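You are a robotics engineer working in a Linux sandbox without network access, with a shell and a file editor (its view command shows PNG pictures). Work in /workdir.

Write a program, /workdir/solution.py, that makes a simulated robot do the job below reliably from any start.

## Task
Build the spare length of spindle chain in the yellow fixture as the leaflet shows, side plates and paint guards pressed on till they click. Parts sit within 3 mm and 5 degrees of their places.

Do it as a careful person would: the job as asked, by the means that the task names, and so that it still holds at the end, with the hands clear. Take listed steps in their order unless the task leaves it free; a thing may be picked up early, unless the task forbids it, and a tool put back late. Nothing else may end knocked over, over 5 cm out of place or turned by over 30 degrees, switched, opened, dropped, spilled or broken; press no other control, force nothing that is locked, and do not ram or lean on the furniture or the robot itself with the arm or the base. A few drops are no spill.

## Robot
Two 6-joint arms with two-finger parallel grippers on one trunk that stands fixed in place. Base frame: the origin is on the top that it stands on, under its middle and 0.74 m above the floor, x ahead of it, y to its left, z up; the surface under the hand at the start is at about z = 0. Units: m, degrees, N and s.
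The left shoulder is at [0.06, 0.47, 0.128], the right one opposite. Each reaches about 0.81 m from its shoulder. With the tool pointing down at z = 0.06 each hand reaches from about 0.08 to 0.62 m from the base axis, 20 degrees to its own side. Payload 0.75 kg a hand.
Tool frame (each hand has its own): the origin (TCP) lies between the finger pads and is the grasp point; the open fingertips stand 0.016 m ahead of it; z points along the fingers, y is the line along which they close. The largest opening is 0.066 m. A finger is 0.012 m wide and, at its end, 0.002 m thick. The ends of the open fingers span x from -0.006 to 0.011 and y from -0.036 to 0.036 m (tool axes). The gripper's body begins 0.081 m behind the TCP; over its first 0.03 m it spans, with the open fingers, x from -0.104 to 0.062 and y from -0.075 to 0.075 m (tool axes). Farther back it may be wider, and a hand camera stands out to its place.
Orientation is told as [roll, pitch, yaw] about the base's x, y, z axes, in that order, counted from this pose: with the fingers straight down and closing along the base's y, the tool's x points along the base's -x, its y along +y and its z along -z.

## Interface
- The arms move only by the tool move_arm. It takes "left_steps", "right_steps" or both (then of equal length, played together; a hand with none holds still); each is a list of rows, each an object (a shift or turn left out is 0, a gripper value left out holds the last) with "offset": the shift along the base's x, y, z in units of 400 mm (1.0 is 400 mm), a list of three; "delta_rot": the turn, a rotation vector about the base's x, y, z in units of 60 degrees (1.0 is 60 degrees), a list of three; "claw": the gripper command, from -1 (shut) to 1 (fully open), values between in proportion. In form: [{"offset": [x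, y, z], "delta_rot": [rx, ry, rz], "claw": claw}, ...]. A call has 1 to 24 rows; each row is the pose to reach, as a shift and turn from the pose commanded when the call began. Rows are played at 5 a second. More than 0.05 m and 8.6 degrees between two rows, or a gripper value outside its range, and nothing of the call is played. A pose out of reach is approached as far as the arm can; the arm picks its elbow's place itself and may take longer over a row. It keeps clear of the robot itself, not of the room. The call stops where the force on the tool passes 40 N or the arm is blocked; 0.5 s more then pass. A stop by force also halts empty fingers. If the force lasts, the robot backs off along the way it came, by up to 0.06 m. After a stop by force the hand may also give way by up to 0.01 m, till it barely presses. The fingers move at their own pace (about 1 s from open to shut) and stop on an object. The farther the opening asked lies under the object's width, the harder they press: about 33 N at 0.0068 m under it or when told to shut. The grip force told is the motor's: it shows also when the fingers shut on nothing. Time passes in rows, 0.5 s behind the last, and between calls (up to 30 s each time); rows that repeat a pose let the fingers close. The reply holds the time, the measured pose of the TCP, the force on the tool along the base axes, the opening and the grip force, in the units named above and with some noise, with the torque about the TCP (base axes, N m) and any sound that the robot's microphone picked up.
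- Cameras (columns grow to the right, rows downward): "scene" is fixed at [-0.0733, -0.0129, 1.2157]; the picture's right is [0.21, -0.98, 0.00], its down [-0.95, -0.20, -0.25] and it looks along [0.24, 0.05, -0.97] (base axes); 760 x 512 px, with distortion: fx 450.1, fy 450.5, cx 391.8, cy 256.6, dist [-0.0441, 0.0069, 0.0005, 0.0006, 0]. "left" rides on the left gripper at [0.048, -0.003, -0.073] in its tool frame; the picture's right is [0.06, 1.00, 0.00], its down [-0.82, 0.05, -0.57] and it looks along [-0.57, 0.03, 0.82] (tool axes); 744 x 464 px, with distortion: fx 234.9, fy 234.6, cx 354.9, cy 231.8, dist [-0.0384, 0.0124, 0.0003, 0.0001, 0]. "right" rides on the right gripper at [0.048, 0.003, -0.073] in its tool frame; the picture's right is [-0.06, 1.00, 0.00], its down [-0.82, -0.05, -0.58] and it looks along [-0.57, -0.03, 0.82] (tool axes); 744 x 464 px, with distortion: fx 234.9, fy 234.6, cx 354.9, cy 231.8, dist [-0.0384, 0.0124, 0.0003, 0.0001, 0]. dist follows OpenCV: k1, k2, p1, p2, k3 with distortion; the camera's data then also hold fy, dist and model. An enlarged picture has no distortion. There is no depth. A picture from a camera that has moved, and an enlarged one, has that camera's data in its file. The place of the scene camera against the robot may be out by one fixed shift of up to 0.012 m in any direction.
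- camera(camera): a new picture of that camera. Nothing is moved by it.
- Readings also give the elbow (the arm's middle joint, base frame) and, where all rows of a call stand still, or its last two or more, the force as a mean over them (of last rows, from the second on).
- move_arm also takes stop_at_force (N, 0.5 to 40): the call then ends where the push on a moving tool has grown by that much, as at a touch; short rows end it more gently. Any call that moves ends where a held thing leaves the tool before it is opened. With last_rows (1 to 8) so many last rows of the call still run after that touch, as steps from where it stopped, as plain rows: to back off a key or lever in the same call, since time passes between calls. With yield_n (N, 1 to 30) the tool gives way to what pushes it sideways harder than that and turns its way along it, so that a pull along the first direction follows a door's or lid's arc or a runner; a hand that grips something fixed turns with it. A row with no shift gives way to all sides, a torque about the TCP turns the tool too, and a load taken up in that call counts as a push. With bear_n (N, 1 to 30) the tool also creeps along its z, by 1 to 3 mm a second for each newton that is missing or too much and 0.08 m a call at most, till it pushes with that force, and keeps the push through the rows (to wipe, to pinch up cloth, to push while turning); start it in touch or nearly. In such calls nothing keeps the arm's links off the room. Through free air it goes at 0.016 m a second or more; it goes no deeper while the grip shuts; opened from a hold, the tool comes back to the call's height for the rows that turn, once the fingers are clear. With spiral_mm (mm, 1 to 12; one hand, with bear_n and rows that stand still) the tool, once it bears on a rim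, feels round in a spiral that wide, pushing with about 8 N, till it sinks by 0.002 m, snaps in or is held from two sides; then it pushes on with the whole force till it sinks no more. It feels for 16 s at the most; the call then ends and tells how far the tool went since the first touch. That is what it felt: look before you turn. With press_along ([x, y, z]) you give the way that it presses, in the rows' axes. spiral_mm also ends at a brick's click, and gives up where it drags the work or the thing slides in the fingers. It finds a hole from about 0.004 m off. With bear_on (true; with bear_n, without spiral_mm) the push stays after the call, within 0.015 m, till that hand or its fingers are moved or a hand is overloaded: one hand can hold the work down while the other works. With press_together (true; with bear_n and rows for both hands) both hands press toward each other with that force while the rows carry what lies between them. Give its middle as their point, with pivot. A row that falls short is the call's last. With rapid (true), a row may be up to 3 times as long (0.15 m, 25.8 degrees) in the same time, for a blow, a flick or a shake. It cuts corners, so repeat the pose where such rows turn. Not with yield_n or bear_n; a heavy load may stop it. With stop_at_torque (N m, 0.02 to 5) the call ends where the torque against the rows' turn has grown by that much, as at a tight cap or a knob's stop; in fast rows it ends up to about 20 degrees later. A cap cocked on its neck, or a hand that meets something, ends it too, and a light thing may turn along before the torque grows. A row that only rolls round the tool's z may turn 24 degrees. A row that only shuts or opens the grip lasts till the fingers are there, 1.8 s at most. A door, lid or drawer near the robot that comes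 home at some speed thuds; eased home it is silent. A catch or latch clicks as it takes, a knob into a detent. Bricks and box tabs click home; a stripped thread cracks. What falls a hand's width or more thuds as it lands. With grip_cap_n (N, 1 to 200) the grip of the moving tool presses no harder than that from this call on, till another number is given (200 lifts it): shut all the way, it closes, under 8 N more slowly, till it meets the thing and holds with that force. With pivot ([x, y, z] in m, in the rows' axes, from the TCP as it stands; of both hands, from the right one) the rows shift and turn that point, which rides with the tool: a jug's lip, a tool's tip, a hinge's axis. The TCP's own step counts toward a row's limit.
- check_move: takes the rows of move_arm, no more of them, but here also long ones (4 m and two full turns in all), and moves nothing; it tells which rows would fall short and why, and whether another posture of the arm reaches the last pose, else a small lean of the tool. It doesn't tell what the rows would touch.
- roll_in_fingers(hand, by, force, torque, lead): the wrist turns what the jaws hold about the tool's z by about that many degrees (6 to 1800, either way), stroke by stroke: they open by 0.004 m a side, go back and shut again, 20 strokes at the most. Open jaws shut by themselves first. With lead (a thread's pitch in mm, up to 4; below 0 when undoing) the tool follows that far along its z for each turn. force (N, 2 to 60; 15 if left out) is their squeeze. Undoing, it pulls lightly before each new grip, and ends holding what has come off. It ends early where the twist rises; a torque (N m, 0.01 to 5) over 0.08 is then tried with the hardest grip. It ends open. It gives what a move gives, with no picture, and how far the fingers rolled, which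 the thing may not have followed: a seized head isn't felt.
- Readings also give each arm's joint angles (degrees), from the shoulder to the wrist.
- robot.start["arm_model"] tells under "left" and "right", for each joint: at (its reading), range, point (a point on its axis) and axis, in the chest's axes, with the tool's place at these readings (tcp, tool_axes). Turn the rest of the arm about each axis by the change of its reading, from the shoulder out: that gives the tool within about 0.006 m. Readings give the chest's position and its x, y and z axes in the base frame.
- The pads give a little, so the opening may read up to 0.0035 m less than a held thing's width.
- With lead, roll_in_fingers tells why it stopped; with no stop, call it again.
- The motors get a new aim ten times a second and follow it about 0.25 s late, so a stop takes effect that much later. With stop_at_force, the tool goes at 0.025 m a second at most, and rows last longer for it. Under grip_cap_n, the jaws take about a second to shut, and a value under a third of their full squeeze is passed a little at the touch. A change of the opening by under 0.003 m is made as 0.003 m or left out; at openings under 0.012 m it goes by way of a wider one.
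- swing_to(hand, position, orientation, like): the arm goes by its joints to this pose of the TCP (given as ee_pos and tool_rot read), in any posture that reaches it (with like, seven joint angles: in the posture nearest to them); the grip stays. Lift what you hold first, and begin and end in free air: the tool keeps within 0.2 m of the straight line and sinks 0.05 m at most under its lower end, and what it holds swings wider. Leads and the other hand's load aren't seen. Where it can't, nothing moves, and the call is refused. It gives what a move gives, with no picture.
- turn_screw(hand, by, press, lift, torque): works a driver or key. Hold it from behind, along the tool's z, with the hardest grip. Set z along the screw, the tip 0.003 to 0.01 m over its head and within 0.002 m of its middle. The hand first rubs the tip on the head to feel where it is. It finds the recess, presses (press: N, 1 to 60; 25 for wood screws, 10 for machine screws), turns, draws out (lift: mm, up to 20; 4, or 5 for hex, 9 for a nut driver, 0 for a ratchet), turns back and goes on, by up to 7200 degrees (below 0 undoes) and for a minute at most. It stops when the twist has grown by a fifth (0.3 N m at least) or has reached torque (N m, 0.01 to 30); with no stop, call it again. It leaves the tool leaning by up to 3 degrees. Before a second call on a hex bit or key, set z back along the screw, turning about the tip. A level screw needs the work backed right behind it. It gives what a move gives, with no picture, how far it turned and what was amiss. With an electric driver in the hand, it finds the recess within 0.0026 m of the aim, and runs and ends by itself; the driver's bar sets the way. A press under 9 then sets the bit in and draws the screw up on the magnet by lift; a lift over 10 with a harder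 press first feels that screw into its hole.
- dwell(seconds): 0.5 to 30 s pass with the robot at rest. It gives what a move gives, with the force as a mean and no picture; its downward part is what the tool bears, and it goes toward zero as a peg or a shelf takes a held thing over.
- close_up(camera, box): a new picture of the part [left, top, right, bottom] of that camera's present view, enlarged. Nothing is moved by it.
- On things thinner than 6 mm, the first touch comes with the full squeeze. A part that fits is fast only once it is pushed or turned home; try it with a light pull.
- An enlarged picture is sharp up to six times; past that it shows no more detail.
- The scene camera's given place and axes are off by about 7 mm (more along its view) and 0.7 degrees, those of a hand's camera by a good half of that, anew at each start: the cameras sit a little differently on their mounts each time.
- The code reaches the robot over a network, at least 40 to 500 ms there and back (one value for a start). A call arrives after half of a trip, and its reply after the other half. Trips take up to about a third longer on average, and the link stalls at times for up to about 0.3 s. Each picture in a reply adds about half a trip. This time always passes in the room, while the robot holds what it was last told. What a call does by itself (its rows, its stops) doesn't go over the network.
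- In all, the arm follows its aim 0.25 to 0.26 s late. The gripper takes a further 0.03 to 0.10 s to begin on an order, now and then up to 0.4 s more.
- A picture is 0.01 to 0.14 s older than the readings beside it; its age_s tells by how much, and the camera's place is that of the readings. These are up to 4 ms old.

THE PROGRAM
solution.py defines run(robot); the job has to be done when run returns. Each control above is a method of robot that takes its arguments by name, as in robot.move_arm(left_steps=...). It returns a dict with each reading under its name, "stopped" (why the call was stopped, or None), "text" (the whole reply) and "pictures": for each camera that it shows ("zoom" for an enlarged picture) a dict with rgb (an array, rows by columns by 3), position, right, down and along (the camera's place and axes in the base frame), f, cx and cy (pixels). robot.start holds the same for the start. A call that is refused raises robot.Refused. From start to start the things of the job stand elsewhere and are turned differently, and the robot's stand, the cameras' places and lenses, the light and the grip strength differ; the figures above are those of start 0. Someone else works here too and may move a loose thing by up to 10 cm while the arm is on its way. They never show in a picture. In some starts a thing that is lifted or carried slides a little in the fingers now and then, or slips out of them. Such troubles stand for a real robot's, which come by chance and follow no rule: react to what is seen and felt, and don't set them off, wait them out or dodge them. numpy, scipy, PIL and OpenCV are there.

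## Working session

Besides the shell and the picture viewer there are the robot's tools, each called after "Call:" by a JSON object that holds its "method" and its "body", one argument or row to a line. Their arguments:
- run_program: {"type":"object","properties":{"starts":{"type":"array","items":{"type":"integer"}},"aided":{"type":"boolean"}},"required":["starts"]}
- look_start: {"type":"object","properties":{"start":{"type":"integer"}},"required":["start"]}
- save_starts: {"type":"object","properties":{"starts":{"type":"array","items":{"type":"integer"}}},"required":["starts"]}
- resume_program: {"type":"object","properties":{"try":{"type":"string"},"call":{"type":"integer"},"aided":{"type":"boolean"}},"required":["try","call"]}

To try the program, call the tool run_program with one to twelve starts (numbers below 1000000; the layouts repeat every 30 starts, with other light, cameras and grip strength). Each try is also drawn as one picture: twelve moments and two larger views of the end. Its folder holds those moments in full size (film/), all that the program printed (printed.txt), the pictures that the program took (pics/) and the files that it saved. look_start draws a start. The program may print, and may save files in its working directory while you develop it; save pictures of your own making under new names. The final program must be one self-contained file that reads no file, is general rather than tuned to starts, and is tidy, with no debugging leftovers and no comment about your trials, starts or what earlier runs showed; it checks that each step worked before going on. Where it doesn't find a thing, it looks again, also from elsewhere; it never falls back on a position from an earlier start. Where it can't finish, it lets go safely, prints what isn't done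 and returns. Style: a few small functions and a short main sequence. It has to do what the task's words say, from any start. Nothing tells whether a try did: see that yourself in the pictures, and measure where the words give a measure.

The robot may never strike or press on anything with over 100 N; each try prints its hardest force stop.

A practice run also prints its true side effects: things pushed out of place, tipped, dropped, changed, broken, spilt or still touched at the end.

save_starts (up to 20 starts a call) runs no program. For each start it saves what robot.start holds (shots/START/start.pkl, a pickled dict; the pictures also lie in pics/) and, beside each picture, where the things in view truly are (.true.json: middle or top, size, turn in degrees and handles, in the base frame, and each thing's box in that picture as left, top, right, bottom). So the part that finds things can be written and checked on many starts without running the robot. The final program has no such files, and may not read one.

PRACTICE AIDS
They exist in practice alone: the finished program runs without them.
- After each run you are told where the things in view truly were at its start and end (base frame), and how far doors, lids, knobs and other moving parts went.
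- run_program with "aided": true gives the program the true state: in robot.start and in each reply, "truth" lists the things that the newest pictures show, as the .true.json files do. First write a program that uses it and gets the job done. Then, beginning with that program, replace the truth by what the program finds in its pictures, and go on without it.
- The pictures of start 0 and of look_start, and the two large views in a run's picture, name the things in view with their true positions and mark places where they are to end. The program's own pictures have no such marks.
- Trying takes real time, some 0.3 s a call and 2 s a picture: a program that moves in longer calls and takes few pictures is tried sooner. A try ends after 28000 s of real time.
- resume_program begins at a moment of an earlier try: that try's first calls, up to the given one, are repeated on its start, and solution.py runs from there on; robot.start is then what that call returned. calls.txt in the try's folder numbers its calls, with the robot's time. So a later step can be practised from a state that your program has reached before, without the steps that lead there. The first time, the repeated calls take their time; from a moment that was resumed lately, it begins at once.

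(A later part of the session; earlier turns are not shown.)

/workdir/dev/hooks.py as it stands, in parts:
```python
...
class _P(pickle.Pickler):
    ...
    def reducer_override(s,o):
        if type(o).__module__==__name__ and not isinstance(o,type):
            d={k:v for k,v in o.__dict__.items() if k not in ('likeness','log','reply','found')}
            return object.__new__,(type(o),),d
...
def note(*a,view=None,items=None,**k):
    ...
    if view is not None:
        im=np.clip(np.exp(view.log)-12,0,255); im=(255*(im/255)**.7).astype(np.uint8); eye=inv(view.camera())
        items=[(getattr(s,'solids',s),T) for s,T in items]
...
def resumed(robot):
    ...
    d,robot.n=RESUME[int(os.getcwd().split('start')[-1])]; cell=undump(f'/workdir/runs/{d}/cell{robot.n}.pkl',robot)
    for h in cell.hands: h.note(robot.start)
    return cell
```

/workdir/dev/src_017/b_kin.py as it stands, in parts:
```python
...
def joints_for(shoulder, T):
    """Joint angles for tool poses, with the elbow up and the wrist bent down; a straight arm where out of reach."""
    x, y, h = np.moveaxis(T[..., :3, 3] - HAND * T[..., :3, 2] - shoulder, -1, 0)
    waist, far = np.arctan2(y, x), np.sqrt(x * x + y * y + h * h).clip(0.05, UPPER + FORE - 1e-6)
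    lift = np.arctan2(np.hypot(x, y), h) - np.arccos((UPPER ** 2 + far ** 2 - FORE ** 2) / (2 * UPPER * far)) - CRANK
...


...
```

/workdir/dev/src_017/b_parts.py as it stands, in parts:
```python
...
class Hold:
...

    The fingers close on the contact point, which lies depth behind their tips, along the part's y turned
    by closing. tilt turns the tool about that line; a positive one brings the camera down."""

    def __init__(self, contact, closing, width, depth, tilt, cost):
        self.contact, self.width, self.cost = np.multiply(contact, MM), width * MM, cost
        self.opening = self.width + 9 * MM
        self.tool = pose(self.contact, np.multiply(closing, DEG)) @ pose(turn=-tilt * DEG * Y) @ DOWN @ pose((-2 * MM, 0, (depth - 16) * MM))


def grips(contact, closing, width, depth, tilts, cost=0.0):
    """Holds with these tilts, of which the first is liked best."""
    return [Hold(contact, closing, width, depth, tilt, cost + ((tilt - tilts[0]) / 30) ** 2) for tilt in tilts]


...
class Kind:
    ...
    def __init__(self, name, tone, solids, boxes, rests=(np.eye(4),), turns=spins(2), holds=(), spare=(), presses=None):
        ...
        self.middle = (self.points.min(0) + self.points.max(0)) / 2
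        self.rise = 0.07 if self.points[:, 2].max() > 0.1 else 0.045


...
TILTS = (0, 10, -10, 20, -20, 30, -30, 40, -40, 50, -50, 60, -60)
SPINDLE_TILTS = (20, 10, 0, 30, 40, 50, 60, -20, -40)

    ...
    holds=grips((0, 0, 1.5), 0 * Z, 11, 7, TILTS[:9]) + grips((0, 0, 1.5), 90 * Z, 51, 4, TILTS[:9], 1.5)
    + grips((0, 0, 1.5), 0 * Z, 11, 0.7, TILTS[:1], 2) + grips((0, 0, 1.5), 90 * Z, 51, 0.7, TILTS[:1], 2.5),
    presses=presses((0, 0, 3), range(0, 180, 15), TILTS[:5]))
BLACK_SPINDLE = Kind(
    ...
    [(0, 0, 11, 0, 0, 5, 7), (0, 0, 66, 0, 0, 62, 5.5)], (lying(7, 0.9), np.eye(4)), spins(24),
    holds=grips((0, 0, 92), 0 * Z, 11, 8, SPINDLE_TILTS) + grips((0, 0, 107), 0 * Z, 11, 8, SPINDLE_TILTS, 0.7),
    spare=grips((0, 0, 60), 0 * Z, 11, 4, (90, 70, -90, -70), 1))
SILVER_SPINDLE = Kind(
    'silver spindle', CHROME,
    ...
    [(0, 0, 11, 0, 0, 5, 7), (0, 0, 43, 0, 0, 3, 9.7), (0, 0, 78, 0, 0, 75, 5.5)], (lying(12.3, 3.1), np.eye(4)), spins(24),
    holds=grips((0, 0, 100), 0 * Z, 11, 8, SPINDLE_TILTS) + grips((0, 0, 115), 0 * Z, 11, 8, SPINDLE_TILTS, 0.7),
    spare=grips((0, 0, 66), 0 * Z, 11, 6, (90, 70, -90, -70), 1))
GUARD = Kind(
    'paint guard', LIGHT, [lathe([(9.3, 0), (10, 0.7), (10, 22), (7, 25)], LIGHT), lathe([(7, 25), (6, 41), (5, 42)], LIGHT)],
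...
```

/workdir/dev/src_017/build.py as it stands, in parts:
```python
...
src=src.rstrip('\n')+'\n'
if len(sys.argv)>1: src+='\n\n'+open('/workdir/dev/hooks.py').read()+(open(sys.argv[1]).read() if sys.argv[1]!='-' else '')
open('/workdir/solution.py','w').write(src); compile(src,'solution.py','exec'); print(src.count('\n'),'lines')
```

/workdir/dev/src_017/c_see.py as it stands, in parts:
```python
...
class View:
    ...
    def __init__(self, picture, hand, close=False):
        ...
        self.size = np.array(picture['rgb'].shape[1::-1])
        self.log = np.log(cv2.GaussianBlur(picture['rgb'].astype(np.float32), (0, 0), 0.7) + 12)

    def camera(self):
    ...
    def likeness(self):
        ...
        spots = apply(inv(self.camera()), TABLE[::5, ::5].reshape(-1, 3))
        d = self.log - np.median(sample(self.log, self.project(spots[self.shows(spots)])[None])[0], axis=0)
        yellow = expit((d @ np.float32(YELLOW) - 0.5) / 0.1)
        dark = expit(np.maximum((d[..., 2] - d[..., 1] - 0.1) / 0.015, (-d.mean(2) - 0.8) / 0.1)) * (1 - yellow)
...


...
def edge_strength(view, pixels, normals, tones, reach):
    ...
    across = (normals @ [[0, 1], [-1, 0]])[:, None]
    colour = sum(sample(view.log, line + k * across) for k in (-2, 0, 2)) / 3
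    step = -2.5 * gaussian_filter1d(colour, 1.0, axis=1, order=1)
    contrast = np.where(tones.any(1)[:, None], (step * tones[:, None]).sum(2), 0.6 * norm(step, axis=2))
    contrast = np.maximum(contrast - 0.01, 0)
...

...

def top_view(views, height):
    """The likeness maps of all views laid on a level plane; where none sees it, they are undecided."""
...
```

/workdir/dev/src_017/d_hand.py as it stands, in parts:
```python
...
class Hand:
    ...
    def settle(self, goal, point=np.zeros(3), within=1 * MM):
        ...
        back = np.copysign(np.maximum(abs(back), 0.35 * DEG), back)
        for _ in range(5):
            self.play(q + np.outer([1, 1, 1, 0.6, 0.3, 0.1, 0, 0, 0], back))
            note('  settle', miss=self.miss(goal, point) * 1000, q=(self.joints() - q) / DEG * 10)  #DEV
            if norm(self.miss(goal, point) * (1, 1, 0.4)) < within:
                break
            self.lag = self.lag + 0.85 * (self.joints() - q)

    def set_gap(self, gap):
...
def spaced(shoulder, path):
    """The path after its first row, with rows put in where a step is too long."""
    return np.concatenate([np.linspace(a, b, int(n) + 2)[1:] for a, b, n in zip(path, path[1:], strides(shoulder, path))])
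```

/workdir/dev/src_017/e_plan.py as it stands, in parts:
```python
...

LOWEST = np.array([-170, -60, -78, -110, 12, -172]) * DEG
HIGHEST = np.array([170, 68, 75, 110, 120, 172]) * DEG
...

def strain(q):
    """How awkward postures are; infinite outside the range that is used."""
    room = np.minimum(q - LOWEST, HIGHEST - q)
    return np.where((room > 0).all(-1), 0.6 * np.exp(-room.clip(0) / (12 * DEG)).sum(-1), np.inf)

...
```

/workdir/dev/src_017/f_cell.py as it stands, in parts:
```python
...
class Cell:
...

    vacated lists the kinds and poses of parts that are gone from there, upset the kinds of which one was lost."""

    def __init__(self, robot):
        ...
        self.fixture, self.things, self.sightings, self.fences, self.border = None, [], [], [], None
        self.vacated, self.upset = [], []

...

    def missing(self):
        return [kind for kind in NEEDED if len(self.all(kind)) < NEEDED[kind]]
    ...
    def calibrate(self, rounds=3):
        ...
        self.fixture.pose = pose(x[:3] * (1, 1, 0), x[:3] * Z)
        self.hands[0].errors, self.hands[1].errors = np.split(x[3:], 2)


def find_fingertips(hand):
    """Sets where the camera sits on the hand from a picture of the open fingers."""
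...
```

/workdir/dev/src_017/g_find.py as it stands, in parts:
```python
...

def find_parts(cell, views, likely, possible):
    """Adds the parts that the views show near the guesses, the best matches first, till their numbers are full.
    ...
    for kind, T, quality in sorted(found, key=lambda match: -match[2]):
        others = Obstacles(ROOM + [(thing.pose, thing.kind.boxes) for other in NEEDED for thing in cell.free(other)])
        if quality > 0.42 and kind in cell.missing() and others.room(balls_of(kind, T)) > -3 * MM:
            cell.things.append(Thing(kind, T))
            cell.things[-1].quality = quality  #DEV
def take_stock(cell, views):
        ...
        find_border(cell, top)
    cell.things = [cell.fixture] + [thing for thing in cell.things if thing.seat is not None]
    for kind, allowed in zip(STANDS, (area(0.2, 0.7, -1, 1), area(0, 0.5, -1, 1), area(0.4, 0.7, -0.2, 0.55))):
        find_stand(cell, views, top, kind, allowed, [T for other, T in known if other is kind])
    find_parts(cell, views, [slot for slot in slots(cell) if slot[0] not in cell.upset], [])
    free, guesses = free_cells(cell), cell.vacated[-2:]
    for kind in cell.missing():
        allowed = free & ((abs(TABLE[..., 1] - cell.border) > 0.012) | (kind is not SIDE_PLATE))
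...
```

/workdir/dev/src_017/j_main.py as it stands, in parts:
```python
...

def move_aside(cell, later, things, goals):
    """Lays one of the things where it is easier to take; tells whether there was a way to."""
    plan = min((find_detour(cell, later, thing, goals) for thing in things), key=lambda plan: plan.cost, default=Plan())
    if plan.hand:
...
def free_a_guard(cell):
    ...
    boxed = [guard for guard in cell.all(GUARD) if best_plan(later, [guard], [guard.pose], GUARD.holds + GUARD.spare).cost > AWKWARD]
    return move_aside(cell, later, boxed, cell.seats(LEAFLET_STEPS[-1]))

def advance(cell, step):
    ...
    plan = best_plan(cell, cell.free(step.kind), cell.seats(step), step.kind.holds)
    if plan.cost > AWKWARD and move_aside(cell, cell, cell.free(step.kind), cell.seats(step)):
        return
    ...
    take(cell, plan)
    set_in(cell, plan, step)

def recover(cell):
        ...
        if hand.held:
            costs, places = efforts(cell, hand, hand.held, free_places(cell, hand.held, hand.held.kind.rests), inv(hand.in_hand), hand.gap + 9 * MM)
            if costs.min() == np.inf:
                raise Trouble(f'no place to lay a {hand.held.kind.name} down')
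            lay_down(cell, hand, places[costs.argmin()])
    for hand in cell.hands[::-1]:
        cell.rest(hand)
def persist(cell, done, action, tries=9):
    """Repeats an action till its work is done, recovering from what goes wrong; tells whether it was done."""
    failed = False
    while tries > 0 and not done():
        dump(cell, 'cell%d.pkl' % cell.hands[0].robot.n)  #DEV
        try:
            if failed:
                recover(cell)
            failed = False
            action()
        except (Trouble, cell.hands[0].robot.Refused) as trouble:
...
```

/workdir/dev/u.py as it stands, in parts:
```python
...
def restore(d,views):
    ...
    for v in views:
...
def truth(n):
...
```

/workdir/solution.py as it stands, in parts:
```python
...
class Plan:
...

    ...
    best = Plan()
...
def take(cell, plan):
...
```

```bash
cd /workdir && cat > /tmp/e1.py <<'E'
import sys; sys.path.insert(0,'/workdir/dev')
from ed import sub
# ---- kinematics
sub('b_kin.py','''"""Joint angles for tool poses, with the elbow up and the wrist bent down; a straight arm where out of reach."""''',
 '''"""Joint angles for tool poses, with the elbow up and the wrist bent down; an all but straight arm where out of reach."""''')
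sub('b_kin.py','.clip(0.05, UPPER + FORE - 1e-6)','.clip(0.05, UPPER + FORE - 1 * MM)')
# ---- parts
sub('b_parts.py','''    by closing. tilt turns the tool about that line; a positive one brings the camera down."""

    def __init__(self, contact, closing, width, depth, tilt, cost):
        self.contact, self.width, self.cost = np.multiply(contact, MM), width * MM, cost
''','''    by closing. tilt turns the tool about that line; a positive one brings the camera down. For a flat
    part the tips sink farther, till they touch what it lies on."""

    def __init__(self, contact, closing, width, depth, tilt, cost, sink=0):
        self.contact, self.width, self.cost, self.sink = np.multiply(contact, MM), width * MM, cost, sink * MM
''')
sub('b_parts.py','''def grips(contact, closing, width, depth, tilts, cost=0.0):
    """Holds with these tilts, of which the first is liked best."""
    return [Hold(contact, closing, width, depth, tilt, cost + ((tilt - tilts[0]) / 30) ** 2) for tilt in tilts]
''','''def grips(contact, closing, width, depth, tilts, cost=0.0, sink=0):
    """Holds with these tilts, of which the first is liked best."""
    return [Hold(contact, closing, width, depth, tilt, cost + ((tilt - tilts[0]) / 30) ** 2, sink) for tilt in tilts]
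''')
sub('b_parts.py','self.rise = 0.07 if','self.rise = 0.08 if')
sub('b_parts.py','SPINDLE_TILTS = (20, 10, 0, 30, 40, 50, 60, -20, -40)','SPINDLE_TILTS = (20, 10, 0, 30)')
sub('b_parts.py','''    + grips((0, 0, 1.5), 0 * Z, 11, 0.7, TILTS[:1], 2) + grips((0, 0, 1.5), 90 * Z, 51, 0.7, TILTS[:1], 2.5),
''','''    + grips((0, 0, 1.5), 0 * Z, 11, -1, TILTS[:5], 2, 5) + grips((0, 0, 1.5), 90 * Z, 51, -1, TILTS[:5], 2.5, 5),
    spare=grips((0, 0, 1.5), 0 * Z, 11, -1, TILTS[5:9], 3, 5) + [Hold((17.5, 0, 1.5), a * Z, 16, -1, 0, 3, 5) for a in (0, 22, -22)],
''')
sub('b_parts.py','''    holds=grips((0, 0, 92), 0 * Z, 11, 8, SPINDLE_TILTS) + grips((0, 0, 107), 0 * Z, 11, 8, SPINDLE_TILTS, 0.7),
    spare=grips((0, 0, 60), 0 * Z, 11, 4, (90, 70, -90, -70), 1))''','''    holds=grips((0, 0, 92), 0 * Z, 11, 8, SPINDLE_TILTS) + grips((0, 0, 107), 0 * Z, 11, 8, SPINDLE_TILTS, 0.7)
    + grips((0, 0, 72), 0 * Z, 11, 8, (40,), 2),
    spare=[hold for side in (1, -1) for hold in grips((0, 0, 72), 0 * Z, 11, 3, side * STEEP_TILTS, 1, 3)])''')
sub('b_parts.py','''    holds=grips((0, 0, 100), 0 * Z, 11, 8, SPINDLE_TILTS) + grips((0, 0, 115), 0 * Z, 11, 8, SPINDLE_TILTS, 0.7),
    spare=grips((0, 0, 66), 0 * Z, 11, 6, (90, 70, -90, -70), 1))''','''    holds=grips((0, 0, 100), 0 * Z, 11, 8, SPINDLE_TILTS) + grips((0, 0, 115), 0 * Z, 11, 8, SPINDLE_TILTS, 0.7)
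    + grips((0, 0, 72), 0 * Z, 11, 8, (40,), 2),
    spare=[hold for side in (1, -1) for hold in grips((0, 0, 72), 0 * Z, 11, 3, side * STEEP_TILTS, 1, 3)])''')
sub('b_parts.py','SPINDLE_TILTS = (20, 10, 0, 30)','SPINDLE_TILTS, STEEP_TILTS = (20, 10, 0, 30), np.array([50, 60, 40, 70, 80, 90])')
# ---- seeing
sub('c_see.py','''        self.log = np.log(cv2.GaussianBlur(picture['rgb'].astype(np.float32), (0, 0), 0.7) + 12)
''','''        self.colour = cv2.GaussianBlur(picture['rgb'].astype(np.float32), (0, 0), 0.7) + 12
''')
sub('c_see.py','''        d = self.log - np.median(sample(self.log, self.project(spots[self.shows(spots)])[None])[0], axis=0)
''','''        d = np.log(self.colour / np.median(sample(self.colour, self.project(spots[self.shows(spots)])[None])[0], axis=0))
''')
sub('c_see.py','''    colour = sum(sample(view.log, line + k * across) for k in (-2, 0, 2)) / 3
    step = -2.5 * gaussian_filter1d(colour, 1.0, axis=1, order=1)
''','''    colour = sum(sample(view.colour, line + k * across) for k in (-2, 0, 2))
    step = -2.5 * gaussian_filter1d(colour, 1.0, axis=1, order=1) / gaussian_filter1d(colour, 12.0, axis=1, truncate=2)
''')
sub('c_see.py','''def top_view(''','''def best_fit(views, solids, guesses, spread, reach, cover=(), frame=np.eye(4)):
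    """The best of the fits from several guesses; the first one wins a near tie."""
    fits = [fit(views, solids, T, spread, reach, cover, frame) for T in guesses]
    return fits[np.argmax([score + 0.04 * (k == 0) for k, (_, score, _) in enumerate(fits)])]


def nearby(T, distance):
    """A pose, and the same shifted to six sides."""
    return [T] + [pose(distance * turn[:3, 0]) @ T for turn in spins(6)]


def top_view(''')
# ---- hand
sub('d_hand.py','''        for _ in range(5):
            self.play(q + np.outer([1, 1, 1, 0.6, 0.3, 0.1, 0, 0, 0], back))
''','''        for k in range(10):
            self.play(q + np.outer([1, 1, 1, 0.6, 0.3, 0.1, 0, 0, 0], back))
''')
sub('d_hand.py','''            if norm(self.miss(goal, point) * (1, 1, 0.4)) < within:
                break
            self.lag = self.lag + 0.85 * (self.joints() - q)
''','''            if norm(self.miss(goal, point) * (1, 1, 0.3)) < within * (1 + k / 16):
                break
            self.lag = (self.lag + max(0.3, 0.8 - 0.2 * k) * (self.joints() - q)).clip(-2 * DEG, 2 * DEG)
''')
sub('d_hand.py','''    """The path after its first row, with rows put in where a step is too long."""
    return np.concatenate([np.linspace(a, b, int(n) + 2)[1:] for a, b, n in zip(path, path[1:], strides(shoulder, path))])''',
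'''    """The path after its first row, with rows put in where a step is too long."""
    while (steps := strides(shoulder, path)).max() >= 1:
        path = np.concatenate([path[:1]] + [np.linspace(a, b, int(n) + 2)[1:] for a, b, n in zip(path, path[1:], steps)])
    return path[1:]''')
# ---- planning
sub('e_plan.py','''    """How awkward postures are; infinite outside the range that is used."""
    room = np.minimum(q - LOWEST, HIGHEST - q)
    return np.where((room > 0).all(-1), 0.6 * np.exp(-room.clip(0) / (12 * DEG)).sum(-1), np.inf)''',
'''    """How awkward postures are, a nearly straight arm most of all; infinite outside the range that is used."""
    room = np.minimum(q - LOWEST, HIGHEST - q)
    return np.where((room > 0).all(-1), np.exp(-room.clip(0) / (12 * DEG)) @ (0.6, 0.6, 3, 0.6, 0.6, 0.6), np.inf)''')
sub('e_plan.py','LOWEST = np.array([-170, -60, -78,','LOWEST = np.array([-170, -60, -58,')
sub('e_plan.py','''def strain(q):''','''def hidden(hand, obstacles, tool, point):
    """Whether something stands in the camera's line of sight to the point, or close behind it."""
    eye = apply(tool, hand.mount()[:3, 3])
    line = point + np.outer(np.r_[-0.7:-0.2:0.04, 0.25:1:0.06], point - eye)
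    return bool((obstacles.distance(line) < 2 * MM)[line[:, 2] > 0.07].any())


def strain(q):''')
# ---- cell
sub('f_cell.py','''    vacated lists the kinds and poses of parts that are gone from there, upset the kinds of which one was lost."""''',
'''    vacated lists the kinds and poses of parts that are gone from there, upset the kinds of which one was lost.
    doubt grows while a step keeps failing, and lets chance into the choice of a way."""''')
sub('f_cell.py','self.vacated, self.upset = [], []','self.vacated, self.upset, self.doubt = [], [], 0.0')
sub('f_cell.py','''    def missing(self):''','''    def seated(self):
        return [thing for thing in self.things if thing.seat is not None]

    def missing(self):''')
sub('f_cell.py','''        self.hands[0].errors, self.hands[1].errors = np.split(x[3:], 2)
''','''        self.hands[0].errors, self.hands[1].errors = np.split(x[3:], 2)
        for thing in self.seated():
            thing.pose = self.fixture.pose @ thing.seat
''')
# ---- finding
sub('g_find.py','''        others = Obstacles(ROOM + [(thing.pose, thing.kind.boxes) for other in NEEDED for thing in cell.free(other)])
        if quality > 0.42 and kind in cell.missing() and others.room(balls_of(kind, T)) > -3 * MM:
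''','''        if quality > 0.42 and kind in cell.missing() and not claimed(cell, Thing(kind, T)):
''')
sub('g_find.py','''def find_parts(''','''def claimed(cell, thing):
    """Whether a known part is already where the thing would be."""
    loose = [other for kind in NEEDED for other in cell.free(kind)]
    room = Obstacles(ROOM + [(other.pose, other.kind.boxes) for other in loose]).room(balls_of(thing.kind, thing.pose))
    return room < -3 * MM or any(norm(other.middle() - thing.middle()) < 0.012 for other in loose + cell.all(thing.kind))


def find_parts(''')
sub('g_find.py','''    cell.things = [cell.fixture] + [thing for thing in cell.things if thing.seat is not None]
''','''    cell.things = [cell.fixture] + cell.seated()
''')
sub('g_find.py','''    free, guesses = free_cells(cell), cell.vacated[-2:]
''','''    free = free_cells(cell)
    guesses = cell.vacated[-2:] + [(step.kind, T) for step in LEAFLET_STEPS if step.kind in cell.upset for T in cell.seats(step)]
''')
E
python3 /tmp/e1.py && cat > src/h_take.py <<'E'
from g_find import *
# ---------------------------------------------------------------- taking a part

AWKWARD = 6.0
IN_FINGERS = np.array([2 * MM, 0.7 * MM, 2 * MM, 0.03, 0.06, 0.03])


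def efforts(cell, hand, thing, poses, tool, gap):
    """How awkward, tight and blind it is to bring the tool down on a thing at each of the poses; infinite where it can't be done.

    Also returns, for each pose, the one that looks alike and is the easiest."""
    options = np.array(poses)[:, None] @ thing.kind.turns
    tools, heights = options @ tool, np.array([0, 0.012, 0.03, thing.kind.rise])
    level = (abs(tools[..., 2, 1]) < (0.135 if len(thing.kind.turns) > 2 else 0.5)) & (tools[..., 2, 2] < 0.1)
    costs, least, best = np.full(level.shape, np.inf), np.full(len(poses), np.inf), options[:, 0].copy()
    costs[level] = strain(joints_for(hand.shoulder, raised(tools[level], heights[:, None]))).max(0) + 6 * abs(tools[level][:, 2, 1])
    if np.isfinite(costs).any():
        obstacles = cell.obstacles(hand, thing, arms=False)
        for i, k in zip(*np.unravel_index(costs.argsort(None), costs.shape)):
            if costs[i, k] + 0.1 < least[i]:
                room = clearance(hand, obstacles, joints_for(hand.shoulder, raised(tools[i, k], heights)), gap).min()
                cost = costs[i, k] + 3 * np.exp(-room / (3 * MM)) + 1.5 * hidden(hand, obstacles, tools[i, k], options[i, k, :3, 3])
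                if cost < least[i] and room > 0.5 * MM:
                    least[i], best[i] = cost, options[i, k]
    return least, best


class Plan:
    """Which hand takes a thing with which hold, and the poses of the thing at the start and at the goal."""

    def __init__(self, cost=np.inf, thing=None, hand=None, hold=None, start=None, goal=None):
        self.cost, self.thing, self.hand, self.hold, self.start, self.goal = cost, thing, hand, hold, start, goal


def best_plan(cell, things, goals, holds, onward=0.0):
    """The easiest way to bring one of the things to one of the goals; onward adds a cost for each goal."""
    best = Plan()
    for hold, hand, thing in product(sorted(holds, key=lambda hold: hold.cost), cell.hands, things):
        liking = hold.cost + cell.doubt * RANDOM.uniform(-0.5, 0.5)
        if liking + np.min(onward) < best.cost:
            (taking,), (start,) = efforts(cell, hand, thing, [thing.pose], hold.tool, hold.opening)
            if liking + taking + np.min(onward) < best.cost:
                setting, ends = efforts(cell, hand, thing, goals, hold.tool, hold.opening)
                costs = liking + taking + setting + onward
                if costs.min() < best.cost:
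                    best = Plan(costs.min(), thing, hand, hold, start, ends[costs.argmin()])
    return best


def free_places(cell, thing, rests, count=120):
    """Poses chosen by chance in which the thing could rest on the table, clear of all else."""
    places = RANDOM.uniform((0.08, cell.border + 0.04, 0), (0.45, 0.4, 0), (10 * count, 3))
    poses = pose(places, np.outer(RANDOM.uniform(-np.pi, np.pi, len(places)), Z)) @ np.array(rests)[RANDOM.integers(len(rests), size=len(places))]
    balls, ground = balls_of(thing.kind, np.eye(4)), Obstacles(cell.standing([thing]))
    rooms = np.array([ground.room(np.c_[apply(T, balls[:, :3]), balls[:, 3]]) for T in poses])
    return poses[rooms > min(0.02, rooms.max() / 2)][:count]


def find_detour(cell, later, thing, goals, limit):
    """A plan to lay a thing where it can be taken to one of the goals at a cost under the limit, once the cell is as it will be later."""
    kind = thing.kind
    places = free_places(cell, thing, [np.eye(4)] if kind in SPINDLES else kind.rests[:1])
    ways = [(hold.cost + efforts(later, hand, thing, goals, hold.tool, hold.opening)[0].min(), hand, hold)
            for hand, hold in product(cell.hands, kind.holds) if hold.sink or kind is not SIDE_PLATE]
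    onward = np.min([cost + efforts(later, hand, thing, places, hold.tool, hold.opening)[0]
                     for cost, hand, hold in sorted(ways, key=lambda way: way[0])[:4]], axis=0)
    best = onward.argsort()[:25]
    return best_plan(cell, [thing], places[best], kind.holds + kind.spare, np.where(onward < limit, onward, np.inf)[best])


def around(kind, T, margin):
    return np.concatenate([apply(T, kind.points) + d * margin for d in (X, -X, Y, -Y)])


def spot(hand, thing, widely, spread, cover=()):
    """Sets the pose of a thing that should be near from a close picture, and tells whether it is there."""
    view = hand.look(around(thing.kind, thing.pose, (16 if widely else 5) * MM))
    T, score, _ = best_fit([view], thing.kind.solids, nearby(thing.pose, (9 if widely else 3) * MM), spread,
                           np.array((7, 4, 2, 1) if widely else (3, 1.5, 1)) * MM, cover, level_frame(thing.kind, thing.pose))
    note('spot', thing.kind.name, score, view=view, items=[(thing.kind, T)], step=six(inv(thing.pose) @ T))  #DEV
    thing.pose = T if score > 0.3 else thing.pose
    return score > 0.3


def take(cell, plan):
    """Looks at the thing from above and from close by, grips it and lifts it."""
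    hand, thing, hold, kind = plan.hand, plan.thing, plan.hold, plan.thing.kind
    note('TAKE', kind.name, hand.side, (kind.holds + kind.spare).index(hold), plan.cost, thing.middle() * 1000, plan.goal[:3, 3] * 1000)  #DEV
    thing.pose = plan.start
    cell.move(hand, raised(thing.pose @ hold.tool, kind.rise), hold.opening)
    for widely, heights in ((True, (kind.rise - 0.004, 0.012)), (False, (-hold.sink,))):
        if not spot(hand, thing, widely, [5 * MM, 5 * MM, 2 * MM, 0.01, 0.01, 0.1]):
            give_up(cell, plan, f'a {kind.name} is not where it was')
        for height in heights:
            hand.line(raised(thing.pose @ hold.tool, height), 0.012)
    hand.set_gap(0)
    note('gripped', hand.gap * 1000, miss=six(inv(thing.pose @ hold.tool) @ hand.tool()), F=hand.force())  #DEV
    if not hold.width - 4.5 * MM < hand.gap < hold.width + 2 * MM:
        hand.set_gap(hold.opening)
        give_up(cell, plan, f'the fingers missed a {kind.name}')
    hand.held, hand.in_hand = thing, inv(hand.tool()) @ thing.pose
    hand.in_hand[1, 3] -= apply(hand.in_hand, hold.contact)[1]
    cell.vacated.append((kind, thing.pose))
    hand.lift(kind.rise)
    note('lifted', hand.gap * 1000)  #DEV


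def give_up(cell, plan, why):
    """Draws the open fingers back from a thing, which has to be found anew."""
    plan.hand.line(raised(plan.thing.pose @ plan.hold.tool, plan.thing.kind.rise), 0.012)
    cell.lose(plan.thing)
    raise Trouble(why)


def let_go(hand):
    thing, hand.held = hand.held, None
    thing.pose = hand.tool() @ hand.in_hand
    hand.set_gap(hand.gap + 9 * MM)
    hand.lift(thing.kind.rise)


def lay_down(cell, hand, goal, drop=0.0):
    """Lays what the hand holds on the table; where the fingers stand out below it, it is let go that much higher."""
    thing = hand.held
    cell.move(hand, raised(goal, drop + thing.kind.rise) @ inv(hand.in_hand))
    find_in_fingers(hand, hand.look(around(thing.kind, hand.part(), 0.02)), (), True)
    hand.line(raised(goal, drop + 8 * MM) @ inv(hand.in_hand), 0.012)
    hand.line(raised(goal, drop - 2 * MM) @ inv(hand.in_hand), 0.004)
    note('laid', F=hand.force(), off=six(inv(goal) @ hand.part()))  #DEV
    let_go(hand)
    thing.pose = goal


def put_away(cell, hand):
    """Lays what the hand holds on the table wherever that is the easiest."""
    for drop in (0.0, 0.008, 0.02):
        places = raised(free_places(cell, hand.held, hand.held.kind.rests), drop)
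        costs, places = efforts(cell, hand, hand.held, places, inv(hand.in_hand), hand.gap + 9 * MM)
        if costs.min() < np.inf:
            return lay_down(cell, hand, raised(places[costs.argmin()], -drop), drop)
    raise Trouble(f'no place to lay a {hand.held.kind.name} down')


def find_in_fingers(hand, view, cover, widely):
    """Sets the pose of the held part in the fingers, in which it may have slid or turned."""
    if hand.gap < 2 * MM:
        raise Trouble(f'a {hand.held.kind.name} has slipped out of the fingers')
    tool, kind, tips = hand.tool(), hand.held.kind, hand.tool() @ pose(10 * MM * Z)
    guesses = [hand.part()]
    if widely:
        guesses += [raised(hand.part(), -drop * MM) for drop in (7, 16, 25, 34)[:4 if kind in SPINDLES else 1]]
        guesses += [tips @ pose(turn=turn * DEG * Y) @ inv(tips) @ hand.part() for turn in (-14, 14)]
    spread, reach = IN_FINGERS * (1 + widely), np.array((6, 3, 1.5, 1) if widely else (3, 1.5, 1)) * MM
    T, score, _ = best_fit([view], kind.solids, guesses, spread, reach, cover, inv(hand.part()) @ tips)
    note('  in fingers', score, six(inv(tool) @ T @ inv(hand.in_hand)), hand.gap * 1000)  #DEV
    if score > 0.28:
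        hand.in_hand = inv(tool) @ T
    elif not widely:
        find_in_fingers(hand, view, cover, True)
E
cat > src/i_set.py <<'E'
from h_take import *
# ---------------------------------------------------------------- setting a part in

NEAR_SEAT = np.array([(-50, -32, 0), (50, 32, 0), (-50, 32, 0), (50, -32, 0)]) * MM
# One picture tells least about distance, so later attempts aim nearer and farther, in units of a step's aim.
AIMS_ALONG_VIEW = (0, 0, 1.5, -1.5, 3, -3, 0)
PUSHES = (7, 12, 17, 21, 25, 29, 33, 36, 39, 42, 46, 50)
TIPS = 16 * MM * Z


def built(cell, seat):
    """The solids of the fixture and of what sits in it, as seen from a seat."""
    things = [(FIXTURE, np.eye(4))] + [(thing.kind, thing.seat) for thing in cell.seated()]
    return [solid.at(inv(seat) @ T) for kind, T in things for solid in kind.solids]


def locate(cell, hand):
    """Learns more of the arm's errors from a wide picture of the fixture."""
    view, cover = hand.look(), [(hand.held.kind.solids, hand.part())] if hand.held else []
    guesses = [cell.fixture.pose @ pose(along * X) for along in (0, -0.01, 0.01)]
    T, score, weight = best_fit([view], built(cell, np.eye(4)), guesses, [0.006] * 3 + [0.02] * 3, np.array([10, 5, 2.5]) * MM, cover)
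    before = hand.tool()  #DEV
    note('locate', score, view=view, items=[(built(cell, np.eye(4)), T)], step=(apply(cell.fixture.pose @ inv(T), before[:3, 3]) - before[:3, 3]) / MM)  #DEV
    if score > 0.4:
        cell.sight(view, T, weight)
        cell.calibrate(2)
        note('  moved', (hand.tool() - before)[:3, 3] / MM)  #DEV


def find_seat(view, kind, solids, goal, cover, reach):
    """Where the view shows the seat that should be at the goal. A guard's seat is the tip of a spindle, which may lean."""
    goal, score, _ = fit([view], solids, goal, [2 * MM] * 3 + [0.01] * 3, np.array(reach) * MM, cover)
    if kind is GUARD:
        spindle = [solid.at(pose(-118 * MM * Z)) for solid in BLACK_SPINDLE.solids]
        tip, seen, _ = fit([view], spindle, goal, [2 * MM, 2 * MM, 0.5 * MM, 0.01, 0.01, 1e-4], np.array([8, 4, 2, 1]) * MM, cover)
        note('  tip', seen, six(inv(goal) @ tip))  #DEV
        goal = pose(tip[:3, 3] - goal[:3, 3]) @ goal if seen > 0.45 else goal
    note('  seat', score)  #DEV
    return goal


def measure(hand, solids, goal, widely=False):
    """Finds the held part in the fingers and returns the pose of its seat, both from one picture."""
    kind = hand.held.kind
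    view = hand.look(np.r_[around(kind, hand.part(), (6 + 8 * widely) * MM), apply(goal, NEAR_SEAT)])
    find_in_fingers(hand, view, [(solids, goal)], widely)
    seen = find_seat(view, kind, solids, goal, [(kind.solids, hand.part())], (6, 3, 1.5, 1)[not widely:])
    note('measure', view=view, items=[(kind, hand.part()), (solids, seen)], seat=six(inv(goal) @ seen), off=six(inv(seen) @ hand.part()))  #DEV
    return seen


def height(hand, goal):
    """How far the held part is above the goal, in mm."""
    return (hand.part() - goal)[2, 3] / MM


def fits_in(cell, hand, step, goal):
    """Whether the hand can bring what it holds down to the goal."""
    q = joints_for(hand.shoulder, raised(goal, np.array([0, step.entry + 6]) * MM) @ inv(hand.in_hand))
    return np.isfinite(strain(q)).all() and clearance(hand, cell.obstacles(hand), q, hand.gap).min() > -2 * MM


def line_up(cell, hand, step, seat):
    """Carries the held part over the seat, or over another if it no longer fits in there; returns that seat and where it is seen."""
    for _ in range(3):
        cell.move(hand, raised(cell.fixture.pose @ seat, max(step.kind.rise, (step.entry + 25) * MM)) @ inv(hand.in_hand))
        locate(cell, hand)
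        goal = measure(hand, built(cell, seat), cell.fixture.pose @ seat, widely=True)
        if fits_in(cell, hand, step, cell.fixture.pose @ seat):
            return seat, goal
        costs, goals = efforts(cell, hand, hand.held, cell.seats(step), inv(hand.in_hand), hand.gap + 9 * MM)
        note('OTHER SEAT', costs)  #DEV
        if costs.min() == np.inf:
            break
        seat = inv(cell.fixture.pose) @ goals[costs.argmin()]
    raise Trouble(f'a {step.kind.name} sits askew in the fingers')


def slide_down(hand, step, goal):
    """Lowers the part from just above its way in, gently at first."""
    hand.lift((step.entry - 7 - height(hand, goal)) * MM, 0.003)
    note('entered', off=six(inv(goal) @ hand.part()), F=hand.force())  #DEV
    if step.kind is PIN_LINK:
        if height(hand, goal) > 1.5:
            hand.feel_in()
            note('SPIRAL', off=six(inv(goal) @ hand.part()), F=hand.force())  #DEV
    elif height(hand, goal) < step.entry - 3:
        hand.lift((-3 - height(hand, goal)) * MM, 0.005, stop_at_force=12)
        note('down', off=six(inv(goal) @ hand.part()), F=hand.force(), stop=bool(hand.reply['stopped']))  #DEV


def set_in(cell, hand, step, goal):
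    """Carries the held part to its seat, lowers it in by sight and lets go."""
    seat, goal = line_up(cell, hand, step, inv(cell.fixture.pose) @ goal)
    thing, solids, hand.clicked = hand.held, built(cell, seat), False
    for along in AIMS_ALONG_VIEW:
        hand.line(raised(goal, (step.entry + 6) * MM) @ inv(hand.in_hand), 0.008)
        goal = measure(hand, solids, goal)
        aside = along * step.aim * unit((goal - hand.camera(hand.read))[:3, 3] * (1, 1, 0)) + (step.entry + 2.5) * Z
        hand.settle(pose(aside * MM) @ goal @ inv(hand.in_hand), hand.in_hand[:3, 3], step.aim * MM)
        slide_down(hand, step, goal)
        goal = measure(hand, solids, goal)
        if height(hand, goal) < step.proud or hand.clicked:
            let_go(hand)
            return check_seated(cell, hand, thing, solids, goal, seat)
        note('RETRY')  #DEV
        hand.lift((step.entry + 12 - height(hand, goal)) * MM, 0.006)
        goal = measure(hand, solids, goal, widely=True)
        if not fits_in(cell, hand, step, cell.fixture.pose @ seat):
            break
    raise Trouble(f'a {step.kind.name} does not go in')


def check_seated(cell, hand, thing, solids, goal, seat):
    """Makes sure that the part which was let go sits in its place."""
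    kind, view = thing.kind, hand.look(around(thing.kind, goal, 0.03))
    goal = find_seat(view, kind, solids, goal, [(kind.solids, goal)], (4, 2, 1))
    T, score, _ = fit([view], kind.solids, goal, [2 * MM] * 3 + [0.05] * 3, np.array([6, 3, 1.5, 1]) * MM, [(solids, goal)])
    off = inv(goal) @ T
    note('PLACED', kind.name, score, view=view, items=[(kind, T), (solids, goal)], off=six(off))  #DEV
    thing.pose = cell.fixture.pose @ seat @ off
    amiss = norm(off[:2, 3]) > 3 * MM or off[2, 3] > (3 + 2 * (kind is GUARD)) * MM or off[2, 2] < np.cos(7 * DEG)
    if not hand.clicked and (amiss if score > 0.3 else kind is not GUARD):
        raise Trouble(f'a {kind.name} does not sit in its place')
    thing.pose, thing.seat, thing.loose = cell.fixture.pose @ seat, seat, kind.presses is not None and not hand.clicked


def plan_press(cell, thing):
    """The hand, and its pose on the thing, that can press it with the least strain."""
    tools, ways = (thing.kind.turns[:, None] @ thing.kind.presses).reshape(-1, 4, 4), []
    for hand in cell.hands:
        q = joints_for(hand.shoulder, raised(thing.pose @ tools, np.array([[0], [0.02]])))
        costs = strain(q).max(0) + norm(bend(q[0], 30), axis=1) / (3 * DEG) + 8 * norm(tools[:, :2, 2], axis=1)
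        costs += cell.doubt * RANDOM.uniform(0, 2, len(costs))
        ways += [(cost, hand, tool, q[:, k]) for k, (cost, tool) in enumerate(zip(costs, tools)) if cost < np.inf]
    for cost, hand, tool, q in sorted(ways, key=lambda way: way[0]):
        if clearance(hand, cell.obstacles(hand, thing, arms=False), q, 0).min() > 2.5 * MM:
            note('PRESS', thing.kind.name, hand.side, cost, q[0] / DEG, bend(q[0], 30) / DEG)  #DEV
            return hand, tool
    raise Trouble(f'no hand can press a {thing.kind.name}')


def push_till_click(hand, goal):
    """Pushes straight down from a touch at the goal, harder and harder, steering against any drift of the fingertips."""
    touch, q, aside = hand.aim, hand.joints(), np.zeros(3)

    def aims(forces, shifts):
        return joints_for(hand.shoulder, pose(shifts) @ chain(hand.shoulder, touch + bend(q, forces))[-1])

    for force in PUSHES:
        hand.follow(aims([force - 2, force, force], aside), stop_at_force=40)
        miss = hand.miss(goal, TIPS)
        note('push', force, miss=miss / MM, aside=aside / MM, F=hand.force(), heard=hand.reply.get('heard'), stop=bool(hand.reply['stopped']))  #DEV
        if hand.clicked or hand.aim is None or norm(miss) > 0.016:
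            break
        aside = aside - 0.5 * miss * (1, 1, 0)
    if hand.aim is not None:
        shares = np.array([0.6, 0.3, 0])
        hand.follow(aims(force * shares, np.outer(shares, aside)))


def press(cell, thing):
    """Presses a part down with the shut fingertips till it clicks."""
    hand, tool = plan_press(cell, thing)
    cell.move(hand, raised(thing.pose @ tool, 0.02), 0)
    locate(cell, hand)
    seen, others = Thing(thing.kind, thing.pose), [(other.kind.solids, other.pose) for other in cell.seated() if other is not thing]
    for widely, above in ((True, 8 * MM), (False, 2 * MM)):
        if not spot(hand, seen, widely, [3 * MM, 3 * MM, 2 * MM, 0.01, 0.01, 0.01], others) and widely:
            if cell.doubt > 0.5:
                cell.lose(thing)
            raise Trouble(f'a {thing.kind.name} is not seen in its place')
        hand.line(raised(seen.pose @ tool, above), 0.008)
    hand.clicked = False
    hand.settle(raised(seen.pose @ tool, 2 * MM), TIPS, 1.2 * MM)
    hand.lift(-4 * MM, 0.003)
    push_till_click(hand, seen.pose @ tool)
    hand.lift(0.022)
    thing.loose = not hand.clicked
    if thing.loose:
        raise Trouble(f'a {thing.kind.name} has not clicked')
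E
cat > /tmp/e2.py <<'E'
import sys; sys.path.insert(0,'/workdir/dev')
from ed import sub
sub('j_main.py','''def move_aside(cell, later, things, goals):
    """Lays one of the things where it is easier to take; tells whether there was a way to."""
    plan = min((find_detour(cell, later, thing, goals) for thing in things), key=lambda plan: plan.cost, default=Plan())''',
'''def move_aside(cell, later, things, goals, limit):
    """Lays one of the things where it is easier to take; tells whether there was a way to."""
    plan = min((find_detour(cell, later, thing, goals, limit) for thing in things), key=lambda plan: plan.cost, default=Plan())''')
sub('j_main.py','return move_aside(cell, later, boxed, cell.seats(LEAFLET_STEPS[-1]))','return move_aside(cell, later, boxed, cell.seats(LEAFLET_STEPS[-1]), AWKWARD)')
sub('j_main.py','move_aside(cell, cell, cell.free(step.kind), cell.seats(step)):','move_aside(cell, cell, cell.free(step.kind), cell.seats(step), plan.cost - 2):')
sub('j_main.py','set_in(cell, plan, step)','set_in(cell, plan.hand, step, plan.goal)')
sub('j_main.py','''            costs, places = efforts(cell, hand, hand.held, free_places(cell, hand.held, hand.held.kind.rests), inv(hand.in_hand), hand.gap + 9 * MM)
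            if costs.min() == np.inf:
                raise Trouble(f'no place to lay a {hand.held.kind.name} down')
            lay_down(cell, hand, places[costs.argmin()])
''','''            put_away(cell, hand)
''')
sub('j_main.py','''            failed = False
            action()
        except (Trouble, cell.hands[0].robot.Refused) as trouble:
            print('Trying again:', trouble)
            note('TROUBLE', trouble)  #DEV
            failed = True
''','''            failed = False
            action()
            cell.doubt = 0.0
        except (Trouble, ValueError, cell.hands[0].robot.Refused) as trouble:
            print('Trying again:', trouble)
            note('TROUBLE', trouble, '' if isinstance(trouble, Trouble) else traceback.format_exc())  #DEV
            failed, cell.doubt = True, min(cell.doubt + 0.5, 3)
''')
sub('j_main.py','tries=9','tries=12')
f='/workdir/dev/hooks.py'; s=open(f).read()
s=s.replace("('likeness','log','reply','found')","('likeness','log','colour','reply','found')").replace("np.exp(view.log)-12","view.colour-12")
s=s.replace("    for h in cell.hands: h.note(robot.start)\n","    for h in cell.hands: h.note(robot.start)\n    cell.doubt=0.0\n")
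open(f,'w').write(s)
f='/workdir/dev/u.py'; s=open(f).read()
s=s.replace("np.exp(view.log)-12","view.colour-12").replace("v.log=np.log(cv2.GaussianBlur(np.array(Image.open(P[v.n]).convert('RGB')).astype(np.float32),(0,0),0.7)+12)","v.colour=cv2.GaussianBlur(np.array(Image.open(P[v.n]).convert('RGB')).astype(np.float32),(0,0),0.7)+12")
open(f,'w').write(s)
E
python3 /tmp/e2.py && python3 src/build.py - && cat dev/mock.py | head -120
```

```text
1585 lines
"""offline mock: python3 dev/mock.py LAYOUT [slip_prob move_prob seed]; layouts from dev/svN.pkl or shots truth"""
import sys,os; sys.path[:0]=['/workdir','/workdir/dev']
from u import *
import solution as M
from solution import *
COL={DARK:(50,54,70),LIGHT:(225,222,215),YELLOW:(190,160,50),GREY:(160,165,180),CHROME:(105,115,112),None:(30,32,34)}
class Mock:
    class Refused(Exception): pass
    def __init__(s,n,things,border,slip=0,move=0,seed=0):
        s.things=things; s.border=border; s.t=0; s.R=np.random.default_rng(seed); s.slip,s.move=slip,move; s.worst=[]
        st=pickle.load(open(f'/workdir/shots/{n}/start.pkl','rb')); s.st=st; s.T={}; s.aim={}; s.gap={}; s.held={}; s.mount={}; s.sh={}
        for h in ('left','right'):
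            s.T[h]=pose(st[h+'_ee_pos'],Rotation.from_euler('xyz',st[h+'_tool_rot'],degrees=True).as_rotvec())@DOWN; s.aim[h]=s.T[h]; s.gap[h]=.066; s.held[h]=None
            s.mount[h]=inv(s.T[h])@camera_pose(st['pictures'][h]); s.sh[h]=np.array([.06,.47 if h=='left' else -.47,.128])
        s.start={**s.reply(),'pictures':{h:s.picture(h) for h in s.T}}
    def reply(s,**k):
        r={'time':s.t,'heard':None,'stopped':None,'text':'','pictures':{},**k}
        for h,T in s.T.items():
            r[h+'_ee_pos']=list(T[:3,3]); r[h+'_tool_rot']=list(Rotation.from_matrix((T@inv(DOWN))[:3,:3]).as_euler('xyz',degrees=True)); r[h+'_finger_gap']=s.gap[h]; r[h+'_ft_force']=[0,0,0]; r[h+'_gripper_force']=0
        return r
    def picture(s,h,box=None):
        p=s.st['pictures'][h]; f,c=p['f'],np.array([p['cx'],p['cy']]); C=s.T[h]@s.mount[h]
        if box is not None: k=744/(box[2]-box[0]); f,c=f*k,(c-box[:2])*k
        im=np.full((464,744,3),(125,150,143),np.uint8); zb=np.full((464,744),np.inf,np.float32); E=inv(C)
        items=[(x,t.pose,None) for t in s.things for x in t.kind.solids]+[(x,s.T[h],COL[None]) for x in finger_solids(s.gap[h])]+[(s.LINE,pose(s.border*Y),None)]
        for x,T,col in items:
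            P=apply(E@T,x.points)
            if P[:,2].max()<.01: continue
            px=P[:,:2]/np.maximum(P[:,2:],.002)*f+c; lo=np.maximum(px.min(0),0).astype(int); hi=np.minimum(px.max(0)+2,(744,464)).astype(int)
            if (hi<=lo).any(): continue
            m=np.zeros((464,744),np.uint8)
            if P[:,2].min()>.002: cv2.fillConvexPoly(m,cv2.convexHull((px*16).clip(-1e6,1e6).astype(np.int32)),1,shift=4)
            else: m[:]=1
            v,u=np.nonzero(m)
            if not len(u): continue
            B=inv(E@T); d=x.met(apply(B,np.c_[(np.c_[u,v]-c)/f,np.ones(len(u))]),B[:3,3]); ok=d<zb[v,u]
            zb[v[ok],u[ok]]=d[ok]; im[v[ok],u[ok]]=col or (COL[x.tone] if x.tone else (200,200,205))
        return dict(rgb=im,position=C[:3,3],right=C[:3,0],down=C[:3,1],along=C[:3,2],f=f,cx=c[0],cy=c[1])
    LINE=block((-50,700),(-5,5),(0,.2),YELLOW)
    def camera(s,camera): s.t+=.2; return dict(time=s.t,pictures={camera:s.picture(camera)})
    def close_up(s,camera,box): s.t+=.2; return dict(time=s.t,pictures={'zoom':s.picture(camera,np.array(box))})
    def dwell(s,seconds): s.t+=seconds; return s.reply()
    def go(s,h,A):
        s.aim[h]=A; q=joints_for(s.sh[h],A); q=q+SAG*loads(q); old=joints_for(s.sh[h],s.T[h]); F=FRICTION*.9
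        s.T[h]=chain(s.sh[h],np.clip(old,q-F,q+F))[-1]
        if s.held[h]:
            t,G=s.held[h]; t.pose=s.T[h]@G; low=s.floor(t)-t.pose[2,3]
            if low>0: s.T[h]=pose(low*Z)@s.T[h]; t.pose=s.T[h]@G
    def seat(s,t):
        F=[x for x in s.things if x.kind is FIXTURE][0].pose; p=apply(inv(F),t.pose[:3,3])
        for step in LEAFLET_STEPS:
            for u in step[1]:
                if step[0] is t.kind and np.hypot(p[0]-u*MM,p[1])<4*MM and t.pose[2,2]>.95: return F@pose((u*MM,0,step[2]*MM))
    def floor(s,t):
        S=s.seat(t); return S[2,3] if S is not None else t.pose[2,3]-apply(t.pose,t.kind.points)[:,2].min()
    def lay(s,t,near):
        ob=Obstacles(ROOM[1:]+[(ROOM[0][0],ROOM[0][1][1:])]+[(x.pose,x.kind.boxes) for x in s.things if x is not t]); r=.02
        while True:
            r+=.001; rest=t.kind.rests[s.R.integers(len(t.kind.rests)) if near[2]>.03 else 0]; T=pose((*(near[:2]+s.R.uniform(-r,r,2)),0),s.R.uniform(-3,3)*Z)@rest; b=balls_of(t.kind,T)
            if (ob.distance(b[:,:3])-b[:,3]).min()>.004 and T[1,3]>s.border: t.pose=T; return
    def swing_to(s,hand,position,orientation): s.t+=1; s.go(hand,pose(position,Rotation.from_euler('xyz',orientation,degrees=True).as_rotvec())@DOWN); return s.reply()
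    def move_arm(s,left_steps=None,right_steps=None,**o):
        h,rows=('left',left_steps) if left_steps else ('right',right_steps); assert 1<=len(rows)<=24; base=last=s.aim[h]; s.t+=.7+.2*len(rows); snd={}
        for row in rows:
            A=pose(turn=np.array(row.get('delta_rot',[0,0,0]))*60*DEG)@base; A[:3,3]=base[:3,3]+np.array(row.get('offset',[0,0,0]))*.4
            d=twist(inv(last)@A); last=A
            if norm(d[:3])>.05 or norm(d[3:])>8.6*DEG: raise s.Refused('row too long')
            if 'bear_n' in o: A=pose(-.01*Z)@A
            s.go(h,A)
            if s.held[h] and norm(d[:3])>.02 and s.R.random()<s.slip:
                t=s.held[h][0]; s.held[h]=None; s.lay(t,t.pose[:3,3]); s.gap[h]=0; print('MOCK drop',t.kind.name); return s.reply(stopped='the held thing left the tool')
            if 'claw' in row:
                g=.033*(row['claw']+1); assert 0<=g<=.066
                if s.held[h] and g>s.gap[h]:
                    t=s.held[h][0]; s.held[h]=None; S=s.seat(t)
                    if S is not None: t.pose=nearest_turn(t.kind,S,t.pose)
                    else: t.pose=pose((s.floor(t)-t.pose[2,3])*Z)@t.pose
                if not s.held[h]:
                    for t in s.things if g<s.gap[h] else []:
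                        b=balls_of(t.kind,inv(s.T[h])@t.pose) if len(t.kind.holds) else np.zeros((0,4))
                        b=b[(abs(b[:,0]-.002)<.004+b[:,3]*.5)&(abs(b[:,2]-.008)<.008+b[:,3]*.5)&(abs(b[:,1])<s.gap[h]/2)]
                        if len(b) and (b[:,1]+b[:,3]).max()-(b[:,1]-b[:,3]).min()>g:
                            w=(b[:,1]+b[:,3]).max()-(b[:,1]-b[:,3]).min(); g=min(t.kind.holds+t.kind.spare,key=lambda x:norm(twist(inv(t.pose@t.kind.turns@x.tool)@s.T[h])*[30,30,30,1,1,1],axis=1).min()).width-.001; s.held[h]=(t,inv(s.T[h])@t.pose); break
                    s.gap[h]=g
        if not s.held[h] and len(rows)>8 and s.t>80 and s.R.random()<s.move:
            c=[t for t in s.things if t.kind in NEEDED and s.seat(t) is None]
            if c: t=min(c,key=lambda t:norm(t.pose[:3,3]-s.T[h][:3,3])); s.lay(t,t.pose[:3,3]*(1,1,0)+np.r_[s.R.uniform(-.06,.06,2),0]); print('MOCK moved',t.kind.name)
        if not s.held[h] and s.gap[h]<.002:
            tip=apply(s.T[h],.016*Z)
            for t in s.things:
                if t.kind in (SIDE_PLATE,GUARD) and s.seat(t) is not None:
                    top=apply(t.pose,t.kind.points[:,2].max()*Z); d=tip-top
                    if d[2]<0 and norm(d[:2])<.008-d[2]*.8 and d[2]>-.06:
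                        s.T[h]=s.touch if hasattr(t,'touched') else pose(-d[2]*Z)@s.T[h]; s.touch=s.T[h]; t.touched=1
                        if d[2]<-.015 and not hasattr(t,'snap'): t.snap=1; snd=dict(heard='snap')
        return s.reply(**snd)
def layout(n):
    cell,_=undump(f'/workdir/dev/sv{n}.pkl'); return [Thing(t.kind,t.pose) for t in cell.things],cell.border
if __name__=='__main__':
    n=int(sys.argv[1]); d=f'/tmp/mock_start{n}'; os.system(f'rm -rf {d}; mkdir {d}'); os.chdir(d)
    m=Mock(n%30,*layout(n%30),*[float(a) for a in sys.argv[2:4]],seed=n); t=time.time(); M.run(m)
    print('mock',n,'seated',sum(m.seat(t) is not None for t in m.things),'snapped',sum(hasattr(t,'snap') for t in m.things),'sim %.0fs real %.0fs'%(m.t,time.time()-t))
```

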